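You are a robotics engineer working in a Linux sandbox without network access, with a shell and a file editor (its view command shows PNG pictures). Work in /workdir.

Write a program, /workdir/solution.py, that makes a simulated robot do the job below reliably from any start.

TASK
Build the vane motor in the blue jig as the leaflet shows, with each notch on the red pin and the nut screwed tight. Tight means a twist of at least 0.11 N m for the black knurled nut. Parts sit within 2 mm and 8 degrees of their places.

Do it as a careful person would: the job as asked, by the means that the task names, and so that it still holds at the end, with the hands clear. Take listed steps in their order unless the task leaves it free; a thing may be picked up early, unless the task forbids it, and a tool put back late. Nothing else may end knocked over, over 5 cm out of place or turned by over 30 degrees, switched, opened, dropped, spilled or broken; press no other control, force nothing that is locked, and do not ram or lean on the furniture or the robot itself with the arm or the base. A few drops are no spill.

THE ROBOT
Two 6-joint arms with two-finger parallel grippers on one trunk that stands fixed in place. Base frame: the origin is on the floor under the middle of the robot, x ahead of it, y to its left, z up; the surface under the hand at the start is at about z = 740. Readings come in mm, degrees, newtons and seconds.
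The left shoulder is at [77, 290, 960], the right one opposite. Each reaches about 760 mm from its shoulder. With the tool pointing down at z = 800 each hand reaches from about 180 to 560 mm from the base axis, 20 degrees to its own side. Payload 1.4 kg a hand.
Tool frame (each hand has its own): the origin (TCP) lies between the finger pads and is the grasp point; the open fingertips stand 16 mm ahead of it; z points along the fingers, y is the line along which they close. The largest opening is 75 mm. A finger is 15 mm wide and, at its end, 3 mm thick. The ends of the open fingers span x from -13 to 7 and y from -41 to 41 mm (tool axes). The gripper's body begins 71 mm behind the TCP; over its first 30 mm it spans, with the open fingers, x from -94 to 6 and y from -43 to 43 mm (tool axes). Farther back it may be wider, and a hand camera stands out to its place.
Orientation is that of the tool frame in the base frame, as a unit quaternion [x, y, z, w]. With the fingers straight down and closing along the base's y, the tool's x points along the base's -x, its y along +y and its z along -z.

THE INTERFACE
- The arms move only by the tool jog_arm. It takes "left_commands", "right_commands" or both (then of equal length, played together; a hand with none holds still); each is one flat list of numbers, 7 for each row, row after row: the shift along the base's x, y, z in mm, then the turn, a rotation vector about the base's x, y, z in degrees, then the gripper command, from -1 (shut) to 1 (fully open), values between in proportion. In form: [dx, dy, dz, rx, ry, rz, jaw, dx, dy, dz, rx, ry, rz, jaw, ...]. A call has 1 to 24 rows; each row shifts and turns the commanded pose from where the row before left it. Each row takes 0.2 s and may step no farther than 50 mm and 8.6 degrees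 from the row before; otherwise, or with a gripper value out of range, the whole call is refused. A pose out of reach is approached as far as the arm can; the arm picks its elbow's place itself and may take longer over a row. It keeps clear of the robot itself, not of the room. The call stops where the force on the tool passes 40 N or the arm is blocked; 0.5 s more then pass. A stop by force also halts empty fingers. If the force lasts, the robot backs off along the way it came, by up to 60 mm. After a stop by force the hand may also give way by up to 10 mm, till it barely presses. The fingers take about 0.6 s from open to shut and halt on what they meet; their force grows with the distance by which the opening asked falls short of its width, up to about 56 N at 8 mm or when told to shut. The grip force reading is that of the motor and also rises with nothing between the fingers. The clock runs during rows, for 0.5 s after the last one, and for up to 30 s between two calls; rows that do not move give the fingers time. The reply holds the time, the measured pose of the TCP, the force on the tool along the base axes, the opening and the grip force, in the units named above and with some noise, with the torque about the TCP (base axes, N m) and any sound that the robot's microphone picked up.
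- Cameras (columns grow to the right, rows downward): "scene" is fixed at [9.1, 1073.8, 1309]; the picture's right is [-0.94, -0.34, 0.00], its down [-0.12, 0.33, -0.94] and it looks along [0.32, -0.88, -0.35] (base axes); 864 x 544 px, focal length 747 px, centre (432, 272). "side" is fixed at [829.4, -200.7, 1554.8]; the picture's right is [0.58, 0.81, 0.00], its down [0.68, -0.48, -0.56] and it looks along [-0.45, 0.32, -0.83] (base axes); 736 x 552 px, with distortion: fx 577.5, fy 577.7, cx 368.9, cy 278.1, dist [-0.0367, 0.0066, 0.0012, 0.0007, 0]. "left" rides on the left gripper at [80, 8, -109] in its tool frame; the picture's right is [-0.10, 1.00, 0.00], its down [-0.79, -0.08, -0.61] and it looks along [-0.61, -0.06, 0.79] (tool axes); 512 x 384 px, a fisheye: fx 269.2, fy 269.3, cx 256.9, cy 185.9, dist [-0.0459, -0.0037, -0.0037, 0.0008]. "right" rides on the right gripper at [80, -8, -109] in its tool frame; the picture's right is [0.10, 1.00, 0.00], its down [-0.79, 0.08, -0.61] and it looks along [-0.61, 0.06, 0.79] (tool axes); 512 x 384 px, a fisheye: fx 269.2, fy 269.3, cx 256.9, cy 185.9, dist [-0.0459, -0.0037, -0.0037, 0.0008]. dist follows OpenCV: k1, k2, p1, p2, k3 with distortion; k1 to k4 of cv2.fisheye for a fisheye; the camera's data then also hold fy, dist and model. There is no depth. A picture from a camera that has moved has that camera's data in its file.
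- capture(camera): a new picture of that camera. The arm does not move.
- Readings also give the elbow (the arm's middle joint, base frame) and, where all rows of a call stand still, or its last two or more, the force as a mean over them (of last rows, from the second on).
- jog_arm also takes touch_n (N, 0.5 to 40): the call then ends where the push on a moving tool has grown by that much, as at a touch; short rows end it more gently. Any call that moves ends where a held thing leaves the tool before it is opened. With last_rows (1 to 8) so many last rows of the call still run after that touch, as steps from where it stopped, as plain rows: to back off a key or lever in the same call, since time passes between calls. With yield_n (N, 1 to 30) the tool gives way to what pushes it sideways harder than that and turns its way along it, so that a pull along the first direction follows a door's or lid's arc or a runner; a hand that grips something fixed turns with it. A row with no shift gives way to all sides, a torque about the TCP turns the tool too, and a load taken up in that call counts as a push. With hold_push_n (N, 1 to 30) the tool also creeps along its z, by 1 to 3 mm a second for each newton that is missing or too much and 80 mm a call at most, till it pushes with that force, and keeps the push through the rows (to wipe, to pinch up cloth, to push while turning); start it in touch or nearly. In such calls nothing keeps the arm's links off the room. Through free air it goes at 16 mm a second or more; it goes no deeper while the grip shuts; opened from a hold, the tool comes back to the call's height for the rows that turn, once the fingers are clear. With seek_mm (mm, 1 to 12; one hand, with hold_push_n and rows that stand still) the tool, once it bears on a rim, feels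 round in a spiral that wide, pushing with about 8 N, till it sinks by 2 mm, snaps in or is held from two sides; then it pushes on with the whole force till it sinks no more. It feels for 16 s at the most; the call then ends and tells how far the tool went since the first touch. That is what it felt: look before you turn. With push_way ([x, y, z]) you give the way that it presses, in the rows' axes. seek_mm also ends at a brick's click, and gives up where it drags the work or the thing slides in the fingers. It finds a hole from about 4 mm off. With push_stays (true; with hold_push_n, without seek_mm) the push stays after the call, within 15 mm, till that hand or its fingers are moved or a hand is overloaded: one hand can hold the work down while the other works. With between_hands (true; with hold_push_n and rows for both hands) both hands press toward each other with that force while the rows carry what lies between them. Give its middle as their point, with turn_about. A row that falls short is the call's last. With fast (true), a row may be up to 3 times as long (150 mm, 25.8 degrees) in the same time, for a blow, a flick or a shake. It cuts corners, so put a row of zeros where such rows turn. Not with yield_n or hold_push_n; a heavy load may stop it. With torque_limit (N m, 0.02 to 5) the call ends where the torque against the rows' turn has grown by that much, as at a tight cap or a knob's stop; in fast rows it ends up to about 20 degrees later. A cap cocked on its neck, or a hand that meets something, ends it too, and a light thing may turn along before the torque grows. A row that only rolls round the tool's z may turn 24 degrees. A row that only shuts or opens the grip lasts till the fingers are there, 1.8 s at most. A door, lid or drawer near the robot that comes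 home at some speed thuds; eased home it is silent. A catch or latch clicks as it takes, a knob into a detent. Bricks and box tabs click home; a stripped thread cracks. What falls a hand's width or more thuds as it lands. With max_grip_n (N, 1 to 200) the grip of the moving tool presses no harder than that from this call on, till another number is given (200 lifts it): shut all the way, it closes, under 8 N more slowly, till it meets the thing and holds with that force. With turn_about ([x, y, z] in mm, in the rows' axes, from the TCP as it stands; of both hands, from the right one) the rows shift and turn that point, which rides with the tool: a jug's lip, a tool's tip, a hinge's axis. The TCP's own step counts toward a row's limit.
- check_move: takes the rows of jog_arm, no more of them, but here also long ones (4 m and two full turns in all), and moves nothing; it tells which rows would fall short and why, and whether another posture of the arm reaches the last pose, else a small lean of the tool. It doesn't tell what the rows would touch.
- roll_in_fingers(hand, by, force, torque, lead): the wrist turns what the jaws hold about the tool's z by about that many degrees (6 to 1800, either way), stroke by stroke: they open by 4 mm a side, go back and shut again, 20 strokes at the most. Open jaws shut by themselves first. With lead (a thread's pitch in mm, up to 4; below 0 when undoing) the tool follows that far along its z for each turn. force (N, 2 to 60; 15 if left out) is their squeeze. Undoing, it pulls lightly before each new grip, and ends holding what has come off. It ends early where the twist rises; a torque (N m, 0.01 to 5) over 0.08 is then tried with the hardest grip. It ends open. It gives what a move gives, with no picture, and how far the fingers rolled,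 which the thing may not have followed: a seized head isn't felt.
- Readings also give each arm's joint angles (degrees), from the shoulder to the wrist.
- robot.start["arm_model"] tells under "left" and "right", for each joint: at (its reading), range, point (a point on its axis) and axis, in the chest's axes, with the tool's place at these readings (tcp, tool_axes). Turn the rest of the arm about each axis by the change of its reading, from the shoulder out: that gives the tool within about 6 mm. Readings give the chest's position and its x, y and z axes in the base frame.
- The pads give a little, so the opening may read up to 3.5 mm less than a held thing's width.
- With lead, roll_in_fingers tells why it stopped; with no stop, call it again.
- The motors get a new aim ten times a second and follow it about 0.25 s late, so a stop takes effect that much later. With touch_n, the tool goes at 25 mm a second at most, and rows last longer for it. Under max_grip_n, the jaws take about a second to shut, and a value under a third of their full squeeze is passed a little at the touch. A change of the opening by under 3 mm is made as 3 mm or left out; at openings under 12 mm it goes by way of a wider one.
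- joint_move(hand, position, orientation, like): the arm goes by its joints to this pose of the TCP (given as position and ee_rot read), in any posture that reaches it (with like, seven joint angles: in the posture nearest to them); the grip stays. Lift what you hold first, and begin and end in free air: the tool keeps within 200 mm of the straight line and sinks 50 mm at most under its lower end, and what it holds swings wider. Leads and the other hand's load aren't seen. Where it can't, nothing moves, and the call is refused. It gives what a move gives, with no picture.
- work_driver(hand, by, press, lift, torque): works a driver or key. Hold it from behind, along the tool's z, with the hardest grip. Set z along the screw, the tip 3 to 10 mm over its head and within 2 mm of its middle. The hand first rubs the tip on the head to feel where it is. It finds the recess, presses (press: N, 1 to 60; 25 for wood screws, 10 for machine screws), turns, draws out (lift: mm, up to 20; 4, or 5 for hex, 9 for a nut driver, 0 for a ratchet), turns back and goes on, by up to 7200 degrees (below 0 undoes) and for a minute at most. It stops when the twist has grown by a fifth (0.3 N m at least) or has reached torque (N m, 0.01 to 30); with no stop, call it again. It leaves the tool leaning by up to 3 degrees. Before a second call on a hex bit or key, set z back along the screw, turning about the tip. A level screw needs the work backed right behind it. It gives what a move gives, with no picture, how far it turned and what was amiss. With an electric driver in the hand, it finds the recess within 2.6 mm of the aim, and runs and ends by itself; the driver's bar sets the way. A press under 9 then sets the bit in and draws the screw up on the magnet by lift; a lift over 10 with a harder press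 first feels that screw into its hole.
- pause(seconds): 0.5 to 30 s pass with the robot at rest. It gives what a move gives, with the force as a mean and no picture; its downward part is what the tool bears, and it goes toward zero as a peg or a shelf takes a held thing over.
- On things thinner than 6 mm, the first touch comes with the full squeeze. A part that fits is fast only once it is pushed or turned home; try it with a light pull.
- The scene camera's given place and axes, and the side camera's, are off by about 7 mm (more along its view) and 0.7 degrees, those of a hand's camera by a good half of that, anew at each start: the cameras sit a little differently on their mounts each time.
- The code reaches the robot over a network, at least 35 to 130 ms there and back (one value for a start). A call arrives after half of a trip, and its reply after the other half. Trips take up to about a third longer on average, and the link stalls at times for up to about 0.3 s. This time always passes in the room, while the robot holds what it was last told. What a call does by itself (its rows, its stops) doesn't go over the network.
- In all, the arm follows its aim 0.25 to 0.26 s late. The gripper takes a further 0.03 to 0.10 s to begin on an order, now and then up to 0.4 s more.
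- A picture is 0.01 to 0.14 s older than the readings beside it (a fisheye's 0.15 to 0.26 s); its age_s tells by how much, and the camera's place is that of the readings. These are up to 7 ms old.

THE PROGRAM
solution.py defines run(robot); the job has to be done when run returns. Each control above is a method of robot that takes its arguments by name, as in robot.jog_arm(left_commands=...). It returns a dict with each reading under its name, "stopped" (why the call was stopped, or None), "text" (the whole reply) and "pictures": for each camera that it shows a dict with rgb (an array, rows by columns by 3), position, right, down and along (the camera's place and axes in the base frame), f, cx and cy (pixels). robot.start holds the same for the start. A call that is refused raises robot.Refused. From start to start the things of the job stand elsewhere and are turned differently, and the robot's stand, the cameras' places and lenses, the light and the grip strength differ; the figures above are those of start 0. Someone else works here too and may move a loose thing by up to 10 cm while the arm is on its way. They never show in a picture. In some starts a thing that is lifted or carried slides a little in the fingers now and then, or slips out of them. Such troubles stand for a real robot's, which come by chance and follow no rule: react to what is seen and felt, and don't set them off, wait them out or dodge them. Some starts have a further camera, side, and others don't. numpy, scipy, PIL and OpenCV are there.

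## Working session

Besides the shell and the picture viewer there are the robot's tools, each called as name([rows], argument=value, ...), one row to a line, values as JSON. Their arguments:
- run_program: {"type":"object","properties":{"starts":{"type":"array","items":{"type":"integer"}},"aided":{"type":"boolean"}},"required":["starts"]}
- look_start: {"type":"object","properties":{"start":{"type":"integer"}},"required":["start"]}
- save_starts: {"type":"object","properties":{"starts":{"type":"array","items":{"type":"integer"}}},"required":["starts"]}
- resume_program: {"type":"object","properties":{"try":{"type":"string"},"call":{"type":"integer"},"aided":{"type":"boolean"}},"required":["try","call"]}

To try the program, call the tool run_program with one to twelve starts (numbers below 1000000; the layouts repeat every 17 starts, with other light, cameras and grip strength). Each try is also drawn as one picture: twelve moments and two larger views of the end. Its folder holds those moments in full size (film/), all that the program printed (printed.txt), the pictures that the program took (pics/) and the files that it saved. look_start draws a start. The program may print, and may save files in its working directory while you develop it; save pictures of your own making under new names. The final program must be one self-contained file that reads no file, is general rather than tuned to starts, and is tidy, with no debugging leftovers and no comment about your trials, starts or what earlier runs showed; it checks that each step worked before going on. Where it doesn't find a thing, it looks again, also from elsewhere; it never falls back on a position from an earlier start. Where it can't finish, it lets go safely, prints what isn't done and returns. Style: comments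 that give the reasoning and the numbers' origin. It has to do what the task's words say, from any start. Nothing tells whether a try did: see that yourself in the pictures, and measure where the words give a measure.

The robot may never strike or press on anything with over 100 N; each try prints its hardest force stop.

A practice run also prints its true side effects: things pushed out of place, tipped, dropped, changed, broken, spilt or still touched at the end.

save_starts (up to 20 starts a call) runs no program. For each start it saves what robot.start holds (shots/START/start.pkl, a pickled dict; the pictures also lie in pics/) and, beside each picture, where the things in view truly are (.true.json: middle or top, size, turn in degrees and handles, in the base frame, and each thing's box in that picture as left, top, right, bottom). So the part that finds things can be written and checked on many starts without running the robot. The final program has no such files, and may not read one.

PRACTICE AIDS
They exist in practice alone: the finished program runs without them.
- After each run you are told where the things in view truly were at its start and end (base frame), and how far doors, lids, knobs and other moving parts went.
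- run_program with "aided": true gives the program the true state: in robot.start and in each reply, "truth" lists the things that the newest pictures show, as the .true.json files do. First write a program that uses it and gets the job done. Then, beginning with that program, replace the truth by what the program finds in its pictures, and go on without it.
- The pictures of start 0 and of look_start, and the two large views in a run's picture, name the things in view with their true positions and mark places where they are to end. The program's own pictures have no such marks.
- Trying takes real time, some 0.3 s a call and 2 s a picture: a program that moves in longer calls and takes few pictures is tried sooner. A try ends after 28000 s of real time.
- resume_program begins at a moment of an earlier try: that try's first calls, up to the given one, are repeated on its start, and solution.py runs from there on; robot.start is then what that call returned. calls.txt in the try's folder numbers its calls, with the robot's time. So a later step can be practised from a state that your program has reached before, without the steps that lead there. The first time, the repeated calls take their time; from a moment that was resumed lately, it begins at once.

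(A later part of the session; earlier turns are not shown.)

```bash
cd /workdir; wc -l src/*.py; cat src/a_geometry.py
```

```text
   341 src/a_geometry.py
   208 src/b_vision.py
   329 src/c_arm.py
   171 src/d_bench.py
   130 src/e_plan.py
   265 src/f_survey.py
   504 src/g_job.py
  1948 total
"""Builds the vane motor in the blue jig, part by part, as the leaflet shows.

The arms are soft and their readings are degrees off, while the parts fit
within half a millimetre. So every thing is located by fitting the edges of its
model to the hand cameras' pictures, each arm is calibrated on the fixed jig,
and the last tenths of a millimetre are left to light contact.

Lengths are in mm. Poses are 4 x 4 matrices. Angles are in radians, except for
yaws, leans and the constants, which are in degrees.
"""
import itertools

import cv2
import numpy as np
from scipy.ndimage import uniform_filter1d
from scipy.spatial.transform import Rotation

TABLE = 740.0  # height of the bench top, as the task gives it
UP = np.array([0.0, 0.0, 1.0])


class Trouble(Exception):
    """A step did not work; the text says what was seen or felt."""


class Lost(Trouble):
    """The thing is neither in the fingers nor where it was."""


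# ---------------------------------------------------------------- poses
# Most of these also take whole arrays of poses, so that many grips can be judged at once.

CROSS = np.cross(np.eye(3)[:, None], np.eye(3))


def skew(vector):
    return np.einsum('ijk,...j->...ik', CROSS, vector)


def rotation(vector):
    turn, angle = skew(vector), np.linalg.norm(vector, axis=-1)[..., None, None] / np.pi
    return np.eye(3) + np.sinc(angle) * turn + np.sinc(angle / 2) ** 2 / 2 * turn @ turn


def rotation_vector(matrix):
    sine = np.einsum('ijk,...kj->...i', CROSS, matrix) / 2
    angle = np.arctan2(np.linalg.norm(sine, axis=-1), (np.einsum('...ii', matrix) - 1) / 2)
    return sine / np.sinc(angle / np.pi)[..., None]


def squared(axes):
    """The rotation whose columns are nearest to three rounded axes."""
    left, _, right = np.linalg.svd(np.transpose(axes))
    return left @ right


def pose(position=(0, 0, 0), axes=np.eye(3)):
    result = np.zeros(np.broadcast_shapes(np.shape(position)[:-1], axes.shape[:-2]) + (4, 4))
    result[..., :3, :3], result[..., :3, 3], result[..., 3, 3] = axes, position, 1
    return result


def upright(x, y, z, yaw=0.0):
    return pose((x, y, z), rotation(UP * np.radians(yaw)))


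def inverse(frame):
    return np.linalg.inv(frame)


def carry(frame, points):
    return np.asarray(points) @ frame[:3, :3].T + frame[:3, 3]


def moved(frame, twist):
    """The frame shifted by twist[:3] and turned about its origin by twist[3:]."""
    return pose(frame[..., :3, 3] + twist[..., :3], rotation(twist[..., 3:]) @ frame[..., :3, :3])


def raised(frame, height):
    return pose(UP * height) @ frame


def gap(start, end):
    """The twist that moves one frame onto another."""
    turn = end[..., :3, :3] @ start[..., :3, :3].swapaxes(-1, -2)
    return np.concatenate([end[..., :3, 3] - start[..., :3, 3], rotation_vector(turn)], -1)


def lever(offset):
    """Turns a twist about one point into the twist about a point that lies at this offset."""
    result = np.eye(6)
    result[:3, 3:] = -skew(offset)
    return result


def yaw_of(frame):
    return np.degrees(np.arctan2(frame[..., 1, 0] - frame[..., 0, 1], frame[..., 0, 0] + frame[..., 1, 1]))


def tilt_of(frame):
    return np.degrees(np.arccos(np.clip(frame[2, 2], -1, 1)))


def wrapped(degrees, period=360):
    return (degrees + period / 2) % period - period / 2


def ramp(value, low, high):
    """0 at low and beyond, 1 at high and beyond."""
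    return np.clip((value - low) / (high - low), 0, 1)


def apart(first, second):
    """Level distance between two frames."""
    return np.linalg.norm(first[:2, 3] - second[:2, 3])


def tool_axes(yaw, lean):
    """Fingers down with their wide side toward yaw, the tips swung forward by lean."""
    return rotation(UP * np.radians(yaw)) @ rotation([0, np.pi - np.radians(lean), 0])


def heading(tool):
    """The yaw that tool_axes was given."""
    return yaw_of(tool * [-1, 1, -1, 1])


def spread(shift, turn):
    """Six standard deviations of a pose, from millimetres and degrees."""
    return np.r_[np.ones(3) * shift, np.ones(3) * np.radians(turn)]


# ---------------------------------------------------------------- models of the things

SPACING = 1.6  # between samples on an edge: 3 pixels at the fingertips


class Prism:
    """An upright column, round (size is a radius) or square-cornered (two sides)."""

    def __init__(self, size, foot, top, at=(0, 0), mode='add'):
        self.round = np.isscalar(size)
        self.half = size if self.round else np.array(size) / 2
        self.foot, self.top, self.at, self.mode = foot, top, np.array(at, float), mode

    def holds(self, points):
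        x, y, z = points[:, 0] - self.at[0], points[:, 1] - self.at[1], points[:, 2]
        if self.round:
            within = x * x + y * y < self.half ** 2
        else:
            within = (np.abs(x) < self.half[0]) & (np.abs(y) < self.half[1])
        return within & (z > self.foot) & (z < self.top)

    def levels(self):
        """Heights at which upright edges are sampled; too short ones are left out."""
        count = int((self.top - self.foot) / SPACING)
        return np.linspace(self.foot, self.top, count + 2)[1:-1] if count > 2 else []

    def edges(self):
        """Rows of a point and the normals of the two faces that meet in it."""
        if self.round:
            angles = np.linspace(0, 2 * np.pi, int(2 * np.pi * self.half / SPACING) + 4, False)
            rim = [(self.half * n, n) for n in np.c_[np.cos(angles), np.sin(angles)]]
        else:
            rim = [(self.half * (side * n + along * n[::-1]), side * n)
                   for n in np.eye(2) for side in (1, -1)
                   for along in np.linspace(-1, 1, int(2 * self.half @ n[::-1] / SPACING) + 3)[1:-1]]
        rows = [[*(xy + self.at), z, *n, 0, *UP] for z in (self.foot, self.top) for xy, n in rim]
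        if not self.round:
            rows += [[*(self.half * [x, y] + self.at), z, 1, 0, 0, 0, 1, 0]
                     for x in (1, -1) for y in (1, -1) for z in self.levels()]
        return np.array(rows)


class Shape:
    """A thing made of prisms, with its foot at z = 0 and any notch toward +x."""

    def __init__(self, name, *prisms):
        self.name, self.prisms = name, prisms
        rows = [prism.edges() for prism in prisms]
        source = np.repeat(np.arange(len(rows)), [len(row) for row in rows])
        points, first, second = np.split(np.concatenate(rows), 3, axis=1)
        self.low, self.high = points.min(0) - 0.1, points.max(0) + 0.1
        # A real edge has matter in one or three of the four quarters round it.
        quarters = sum(self.holds(points + 0.05 * (a * first + b * second)).astype(int)
                       for a in (1, -1) for b in (1, -1))
        painted = np.array([p.mode == 'paint' for p in prisms])[source] & (quarters == 2)
        real = (quarters % 2 == 1) | (painted & ~self.holds(points + 0.05 * UP))
        real &= (points[:, 2] > 0) | (name != 'holder')  # its white foot is lost in its own shadow
        self.points, self.tangents = points[real], np.cross(second, first)[real]
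        self.source = source[real]
        self.radius = np.linalg.norm(self.points[:, :2], axis=1).max()
        # The outline is what shows from straight above, and so from most sides.
        self.outline = (self.tangents[:, 2] == 0) & (self.points[:, 2] > 1)
        for way in ([0.1, 0, 1], [-0.1, 0, 1], [0, 0.1, 1], [0, -0.1, 1]):
            self.outline &= ~self.hides(self.points, 1e4 * np.array(way))

    def holds(self, points):
        result = ((points > self.low) & (points < self.high)).all(-1)
        near, solid = points[result], np.zeros(result.sum(), bool)
        for prism in self.prisms:
            if prism.mode != 'paint':
                solid[prism.holds(near)] = prism.mode == 'add'
        result[result] = solid
        return result

    def covers(self, points, margin=0.0):
        """Which points lie under or over the shape, or within the margin of that."""
        xy, result = points[..., :2], False
        for prism in self.prisms:
            if prism.mode == 'add' and prism.round:
                result |= np.linalg.norm(xy - prism.at, axis=-1) < prism.half + margin
            elif prism.mode == 'add':
                result |= (np.abs(xy - prism.at) < prism.half + margin).all(-1)
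        return result

    def hides(self, points, eye):
        """Which points (in this shape's frame) it hides from the eye."""
        rays = eye - points
        rays /= np.linalg.norm(rays, axis=1)[:, None]
        steps = np.r_[0.3, 1, np.arange(2, 110, 1.7)]
        return self.holds(points[:, None] + rays[:, None] * steps[:, None]).any(1)

    def seen_from(self, eye):
        """Points, tangents and prism numbers of the edges and silhouettes in view."""
        rows = [np.c_[self.points, self.tangents, self.source]]
        for number, prism in enumerate(self.prisms):
            if prism.round and prism.mode == 'add':
                way = eye[:2] - prism.at
                opening = np.arccos(min(1, prism.half / np.linalg.norm(way)))
                for angle in np.arctan2(way[1], way[0]) + np.array([opening, -opening]):
                    xy = prism.at + prism.half * np.array([np.cos(angle), np.sin(angle)])
                    rows += [[[*xy, z, *UP, number]] for z in prism.levels()]
        rows = np.concatenate(rows)
        rows = rows[~self.hides(rows[:, :3], eye)]
        return rows[:, :3], rows[:, 3:6], rows[:, 6]

    def profile(self, eye):
        """Points and tangents of the edges by which the shape is sought."""
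        return self.points[self.outline], self.tangents[self.outline]


class Fallen(Shape):
    """A shape that lies on its side. posture: the upright model's frame. prisms: its rough bulk."""

    def __init__(self, standing, posture, *prisms):
        super().__init__(standing.name, *prisms)
        self.standing, self.posture = standing, posture

    def seen_from(self, eye):
        points, tangents, source = self.standing.seen_from(carry(inverse(self.posture), eye))
        return carry(self.posture, points), tangents @ self.posture[:3, :3].T, source

    def profile(self, eye):
        return self.seen_from(eye)[:2]


# The sizes were measured by fitting these models to pictures from many sides.
RED_PIN = (27.74, 0)
JIG = Shape(
    'jig', Prism((89, 89), 0, 5.7), Prism((133, 23), 0, 4.7),
    Prism(4.15, 4.7, 7.4, (57, 0)), Prism(4.15, 4.7, 7.4, (-57, 0)), Prism(39.7, 5.7, 23.7),
    Prism(15.6, 19.5, 23.7, mode='cut'), Prism((9.5, 9.5), 8, 19.5, mode='cut'),
    Prism(2.3, 23.7, 64, RED_PIN),
    Prism(2.42, 23.7, 64, (-24.26, 20.55)), Prism(2.42, 23.7, 64, (-24.26, -20.55)))
BEARING = Shape('bearing', Prism(14, 0, 8), Prism(6.5, 0, 8, mode='cut'),
                Prism(11.8, 0, 8, mode='paint'), Prism(8.4, 0, 8, mode='paint'))
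LOWER_PLATE = Shape('lower plate', Prism(29, 0, 10), Prism(7, 0, 10, mode='cut'),
                    Prism((8, 6.1), 0, 10, (28.6, 0), 'cut'))
UPPER_PLATE = Shape('upper plate', *LOWER_PLATE.prisms, Prism(15.6, 6, 10, mode='cut'))
CYLINDER = Shape('cylinder', Prism(29, 0, 24), Prism(22.4, 0, 24, (-2, 0), 'cut'),
                 Prism((8, 6.1), 0, 24, (28.6, 0), 'cut'))
ROTOR = Shape(
    'rotor', Prism(19.7, 26.2, 49.5),
    *(Prism((14, 4.8), 26.2, 49.5, (x, 0), 'cut') for x in (16.2, -16.2)),
    *(Prism((4.8, 14), 26.2, 49.5, (0, y), 'cut') for y in (16.2, -16.2)),
    Prism(5.9, 49.5, 62.5), Prism(3.8, 62.5, 76), Prism(5.9, 12, 26.2), Prism((8, 8), 0, 12))
# A toppled rotor rests between two of its slots; its thread points toward +x.
FALLEN = Fallen(ROTOR, pose(UP * 19.7, rotation([0, np.pi / 2, 0])) @ upright(0, 0, -37.85, 45),
                Prism((23.3, 39.4), 0, 39.4), Prism((76, 12), 14, 26))
VANE = Shape('vane', Prism((10, 4), 0, 23))
NUT = Shape('nut', Prism(13.4, 5.5, 16), Prism(11.1, 0, 5.5), Prism(3.7, 0, 16, mode='cut'))
HOLDER = Shape('holder', Prism((192, 48), 0, 10.7), Prism((48, 48), 0, 32.7, (72, 0)),
               Prism(6.5, 10, 32.7, (72, 0), 'cut'))
PLATES = (LOWER_PLATE, UPPER_PLATE)
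NOTCH, POCKET = 2, 3  # the numbers of those prisms
VANE_SLOTS = (-80, -46, -12, 22)  # along the holder; each vane stands across it, 4 mm over its foot


class Thing:
    """A shape and where it is believed to be; for a vane in the holder, also its slot."""

    def __init__(self, shape, frame, slot=None):
        self.shape, self.frame, self.slot = shape, frame, slot
        self.balked = []  # the headings of grips that have failed on it


TIPS = np.array([[7, 0, 16], [-6, 0, 16]])  # the ends of the fingertips' edge, in the tool frame


class Fingers:
    """The gripper at one opening, in the tool frame, as measured in its own pictures."""

    DEPTHS = [-16, 0, 8, 12, 20, 35, 52]                 # behind the TCP
    THICK = [2.8, 5.6, 6.9, 7.7, 11.05, 17.2, 24.5]
    BACK = [-6, -21, -29, -33, -41, -60, -96]            # the wide side's edge
    FRONT = 7                                            # the flat side, toward the camera

    def __init__(self, opening):
        self.half = opening / 2

    def corners(self, side):
        return np.array([[x, side * (self.half + y), -depth]
                         for depth, thick, back in zip(self.DEPTHS, self.THICK, self.BACK)
                         for x, y in ((self.FRONT, 0), (self.FRONT, thick), (back, 0))])

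    def clearance(self, points):
        """About how far the nearest of the points is from fingers, body, camera and its rod."""
        x, y, depth = points[..., 0], np.abs(points[..., 1]) - self.half, -points[..., 2]
        finger = np.max([x - self.FRONT, 0.7 * (np.interp(depth, self.DEPTHS, self.BACK) - x),
                         -y, y - np.interp(depth, self.DEPTHS, self.THICK), -16 - depth], axis=0)
        body = np.max([50 - depth, x - 10, -98 - x, y + self.half - 65], axis=0)
        camera = (np.abs((points - [87, 0, -118]) @ rotation([0, -0.66, 0])) - [24, 26, 14]).max(-1)
        rod = np.max([110 - depth, x - 105, -x, y + self.half - 22], axis=0)
        return np.min([finger, body, camera, rod], axis=(0, -1))

    def seen_from(self, eye):
        """The silhouettes: the flat side's outer edge, the inner face's far edge, the tip."""
        rows = []
        for side in (1, -1):
            outer = np.arange(-14.5, 42, 1.5)
            outer = np.c_[0 * outer + self.FRONT,
                          side * (self.half + np.interp(outer, self.DEPTHS, self.THICK)), -outer]
            inner = np.linspace([-12, side * (self.half + 0.7), 11], [-40, side * (self.half + 0.7), -30], 25)
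            tip = np.linspace([7, side * (self.half + 1.2), 16], [7, side * (self.half + 1.8), 16], 8)
            rows += [np.c_[line, np.gradient(line, axis=0)] for line in (outer, inner, tip)]
        rows = np.concatenate(rows)
        return rows[:, :3], rows[:, 3:] / np.linalg.norm(rows[:, 3:], axis=1)[:, None], 0 * rows[:, 0]
```

```bash
cd /workdir; cat src/b_vision.py
```

```text
# ---------------------------------------------------------------- pictures

def sample(image, pixels, kind=cv2.INTER_LINEAR):
    """The image at a two-dimensional array of pixel positions; zero outside it."""
    return cv2.remap(image, pixels.astype(np.float32), None, kind)


def edge_field(image, blur):
    """Per pixel the cosine and sine of twice the gradient's angle, faded where it is weak."""
    smooth = cv2.GaussianBlur(image, (0, 0), blur)
    dx, dy = (cv2.Sobel(smooth, cv2.CV_32F, *order, scale=1 / 8) for order in ((1, 0), (0, 1)))
    xx, yy, xy = (dx * dx).sum(2), (dy * dy).sum(2), (dx * dy).sum(2)
    return np.dstack([xx - yy, 2 * xy]) / (xx + yy + 12)[..., None]


class Picture:
    """One picture of a hand camera. Its place follows the arm's newest calibration."""

    def __init__(self, arm, data):
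        self.arm, self.lens = arm, data
        self.rgb = data['rgb'].astype(np.float32)
        self.joints = arm.joints
        self.fingers = Fingers(arm.opening)
        self.edges = edge_field(self.rgb, 0.9)
        self.free = self.free_part()
        self.locate()

    def locate(self):
        self.tool = self.arm.truly(self.joints)
        self.camera = self.tool @ self.arm.eye()

    def free_part(self):
        """1 where neither the gripper (all rows from 268 on) nor the lens's rim shows."""
        rows, columns = np.indices(self.rgb.shape[:2])
        hidden = (rows > 268) | (np.hypot(columns - self.lens['cx'], rows - self.lens['cy']) > 262)
        hidden = hidden.astype(np.uint8)
        for side in (1, -1):
            corners = self.through_lens(carry(inverse(self.arm.eye()), self.fingers.corners(side)))
            for k in range(0, len(corners) - 3, 3):
                cv2.fillConvexPoly(hidden, cv2.convexHull(np.int32(corners[k:k + 6].round())), 1)
        hidden[[0, -1]] = hidden[:, [0, -1]] = 1
        return 1 - cv2.dilate(hidden, np.ones((5, 5))).astype(np.float32)

    def drift(self, earlier):
        """By how many pixels the scene has moved since an earlier picture."""
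        before, now = (np.uint8(picture.rgb.mean(2)) for picture in (earlier, self))
        corners = cv2.goodFeaturesToTrack(before, 60, 0.02, 8, mask=np.uint8(self.free))
        if corners is None:
            return 0
        found = cv2.calcOpticalFlowPyrLK(before, now, corners, None)[0]
        return np.percentile(np.linalg.norm(found - corners, axis=2), 70)  # a held thing stays put

    def through_lens(self, points):
        radius = np.hypot(points[..., 0], points[..., 1]) + 1e-9
        angle = np.minimum(np.arctan2(radius, points[..., 2]), 1.4)
        scale = angle * np.polyval([*self.lens['dist'][::-1], 1], angle * angle) / radius
        return np.stack([self.lens['f'] * scale * points[..., 0] + self.lens['cx'],
                         self.lens['fy'] * scale * points[..., 1] + self.lens['cy']], -1)

    def project(self, points):
        return self.through_lens(carry(inverse(self.camera), points))

    def shows(self, points):
        return sample(self.free, self.project(points)[None])[0] > 0.9

    def colours(self, points):
        return sample(self.rgb, self.project(points)[None])[0]

    def red(self, points):
        """Which points show the vanes' red: 1.7 to 2.4 times their green, where bronze has 1.2."""
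        colours = self.colours(points)
        return (colours[:, 0] > 1.45 * colours[:, 1]) & self.shows(points)

    def in_view(self, points, blockers):
        """Which points none of the blockers hides."""
        free = np.ones(len(points), bool)
        for thing in blockers:
            if free.any():
                local = inverse(thing.frame)
                free[free] = ~thing.shape.hides(carry(local, points[free]), carry(local, self.camera[:3, 3]))
        return free

    def across(self, points, tangents):
        """Pixels of edge points, the edges' normals there, and the pixels per mm along them."""
        pixels = self.project(points)
        along = (self.project(points + 0.01 * tangents) - pixels) / 0.01
        length = np.linalg.norm(along, axis=1) + 1e-9
        return pixels, along[:, ::-1] * [1, -1] / length[:, None], length

    def nearest_edges(self, pixels, normals, reach):
        """How far along each normal the likeliest edge lies, and how strong it is."""
        steps = np.arange(-reach - 1, reach + 1.01, 0.5)
        line = pixels[:, None] + normals[:, None] * steps[:, None]
        profile = sum(sample(self.rgb, line + k * normals[:, None, ::-1] * [1, -1], cv2.INTER_CUBIC)
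                      for k in (-1, 0, 1)) / 3
        change = (profile[:, 3:] - profile[:, :-3]) / 1.5
        slope = np.linalg.norm(change, axis=2)
        before, peak, after = slope[:, :-2], slope[:, 1:-1], slope[:, 2:]
        strength = np.where((peak > before) & (peak >= after) & (peak > 3.5), peak, 0)
        offset = steps[1:-4] + 0.75 + np.clip(
            0.25 * (before - after) / np.minimum(before - 2 * peak + after, -1e-6), -0.5, 0.5)
        # The lens spreads the brighter side over the darker one by up to a quarter pixel.
        offset += 0.17 * np.sign(change.sum(2))[:, 1:-1] * np.minimum(strength / 40, 1.5)
        merit = strength / (strength + 10) * np.exp(-0.5 * (offset / (0.6 * reach)) ** 2)
        best = np.arange(len(pixels)), merit.argmax(1)
        return offset[best], strength[best]


def usable_edges(shape, frame, picture, blockers):
    """The shape's edge samples that nothing hides and no neighbouring edge blurs."""
    points, tangents, source = shape.seen_from(carry(inverse(frame), picture.camera[:3, 3]))
    world = carry(frame, points)
    good = picture.shows(world) | isinstance(shape, Fingers)
    good[good] = picture.in_view(world[good], blockers)
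    pixels, normals, length = picture.across(world[good], tangents[good] @ frame[:3, :3].T)
    aside = np.abs(normals @ pixels.T - (normals * pixels).sum(1)[:, None])
    close = np.linalg.norm(pixels[:, None] - pixels, axis=2) ** 2 - aside ** 2 < 1.6 ** 2
    blurred = (close & (aside > 0.7) & (aside < 2.8)).any(1)
    # From afar that leaves too little of a bearing, but its rings blur alike on all sides.
    good[good] = ~(blurred & (blurred.sum() < 0.6 * len(blurred))) & (length > 0.3)
    return points[good], tangents[good], source[good]


class Fit:
    """Pulls a shape from a guessed pose onto the edges in some pictures.

    doubt holds the guess's six standard deviations along the given axes. The
    results are frame, information (of the pictures alone, for one pixel of
    noise), count of samples, and support, the share of them that found an edge.
    """

    def __init__(self, shape, guess, pictures, doubt, axes=np.eye(3), blockers=(), reach=4):
        turn = np.kron(np.eye(2), axes)
        prior = turn @ np.diag(1 / doubt ** 2) @ turn.T
        self.frame = guess
        for number, pixels in enumerate((reach, reach, 3, 2, 2)):
            if number % 2 == 0:
                edges = [usable_edges(shape, self.frame, p, blockers) for p in pictures]
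            rows = [self.measure(p, *e, pixels) for p, e in zip(pictures, edges) if len(e[0])]
            rows = np.concatenate(rows) if rows else np.zeros((0, 9))
            slopes, offset, strength, self.source = rows[:, :6], *rows[:, 6:].T
            twist = np.zeros(6)
            for width in (0.5 * pixels, 0.3 * pixels, 0.2 * pixels):
                weight = strength / (strength + 15) / (1 + ((offset - slopes @ twist) / width) ** 2)
                self.information = slopes.T * weight @ slopes
                twist = np.linalg.solve(self.information + prior,
                                        slopes.T @ (weight * offset) + prior @ gap(self.frame, guess))
            self.frame = moved(self.frame, twist)
        self.found = (strength > 0) & (np.abs(offset - slopes @ twist) < 0.8)
        self.count = len(rows)
        self.support = self.found.sum() / (self.count + 5)

    def measure(self, picture, points, tangents, source, reach):
        world = carry(self.frame, points)
        pixels, normals, _ = picture.across(world, tangents @ self.frame[:3, :3].T)
        slopes = np.stack([((picture.project(world + 0.01 * way) - pixels) * normals).sum(1) / 0.01
                           for way in np.eye(3)], 1)
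        return np.column_stack([slopes, np.cross(world - self.frame[:3, 3], slopes),
                                *picture.nearest_edges(pixels, normals, reach), source])

    def support_of(self, prism):
        own = self.source == prism
        return self.found[own].sum() / (own.sum() + 3)


def best_fit(shape, guesses, picture, doubt, **options):
    """Edges lie a few pixels apart, so a fit may catch on the wrong one; several starts cure that."""
    return max((Fit(shape, guess, [picture], doubt, **options) for guess in guesses),
               key=lambda fit: fit.support)


def search(shape, guess, picture, span, step, yaws=(0,), most=120):
    """Poses round the guess, one for each yaw, the best match of the outline first."""
    line = np.linspace(-span, span, 2 * int(span / step) + 1)
    shifts = np.stack(np.meshgrid(line, line, [0]), -1).reshape(-1, 3)
    results = []
    for yaw in yaws:
        frame = guess @ upright(0, 0, 0, yaw)
        points, tangents = (rows[::len(rows) // most + 1]
                            for rows in shape.profile(carry(inverse(frame), picture.camera[:3, 3])))
        points = carry(frame, points)
        x, y = picture.across(points, tangents @ frame[:3, :3].T)[1].T
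        pixels = picture.project(points + shifts[:, None])
        free = sample(picture.free, pixels)
        agreement = (sample(picture.edges, pixels) * np.c_[x * x - y * y, 2 * x * y]).sum(2)
        score = (agreement * free).sum(1) / (free.sum(1) + len(points) / 4)  # a glimpse is not a match
        results.append((score.max(), pose(shifts[score.argmax()]) @ frame))
    return [frame for _, frame in sorted(results, key=lambda result: -result[0])]


def find_notch(frame, picture):
    """By how many degrees a plate's notch lies off its +x, and how plain it is (0.3 and up when in view).

    The notch has too few edge samples for a fit, but over its 13 degrees the colour at the
    rim differs from that of the face just inside.
    """
    angles = np.arange(-180, 180, 0.5)
    circle = np.c_[np.cos(np.radians(angles)), np.sin(np.radians(angles)), 0 * angles]
    rings = [carry(frame, radius * circle + 10 * UP) for radius in (22, 23, 25.7, 26.6, 27.5)]
    colours = np.log([picture.colours(points) + 10 for points in rings])
    change = np.linalg.norm(colours[2:] - colours[:2].mean(0), axis=2).mean(0)
    change /= change + 0.3
    plain = 1.6 * (uniform_filter1d(change, 25, mode='wrap') - uniform_filter1d(change, 67, mode='wrap'))
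    hidden = uniform_filter1d(1.0 * ~picture.shows(rings[-1]), 41, mode='wrap') > 0.01
    plain = uniform_filter1d(plain, 5, mode='wrap') * ~hidden
    return angles[plain.argmax()], plain.max()
```

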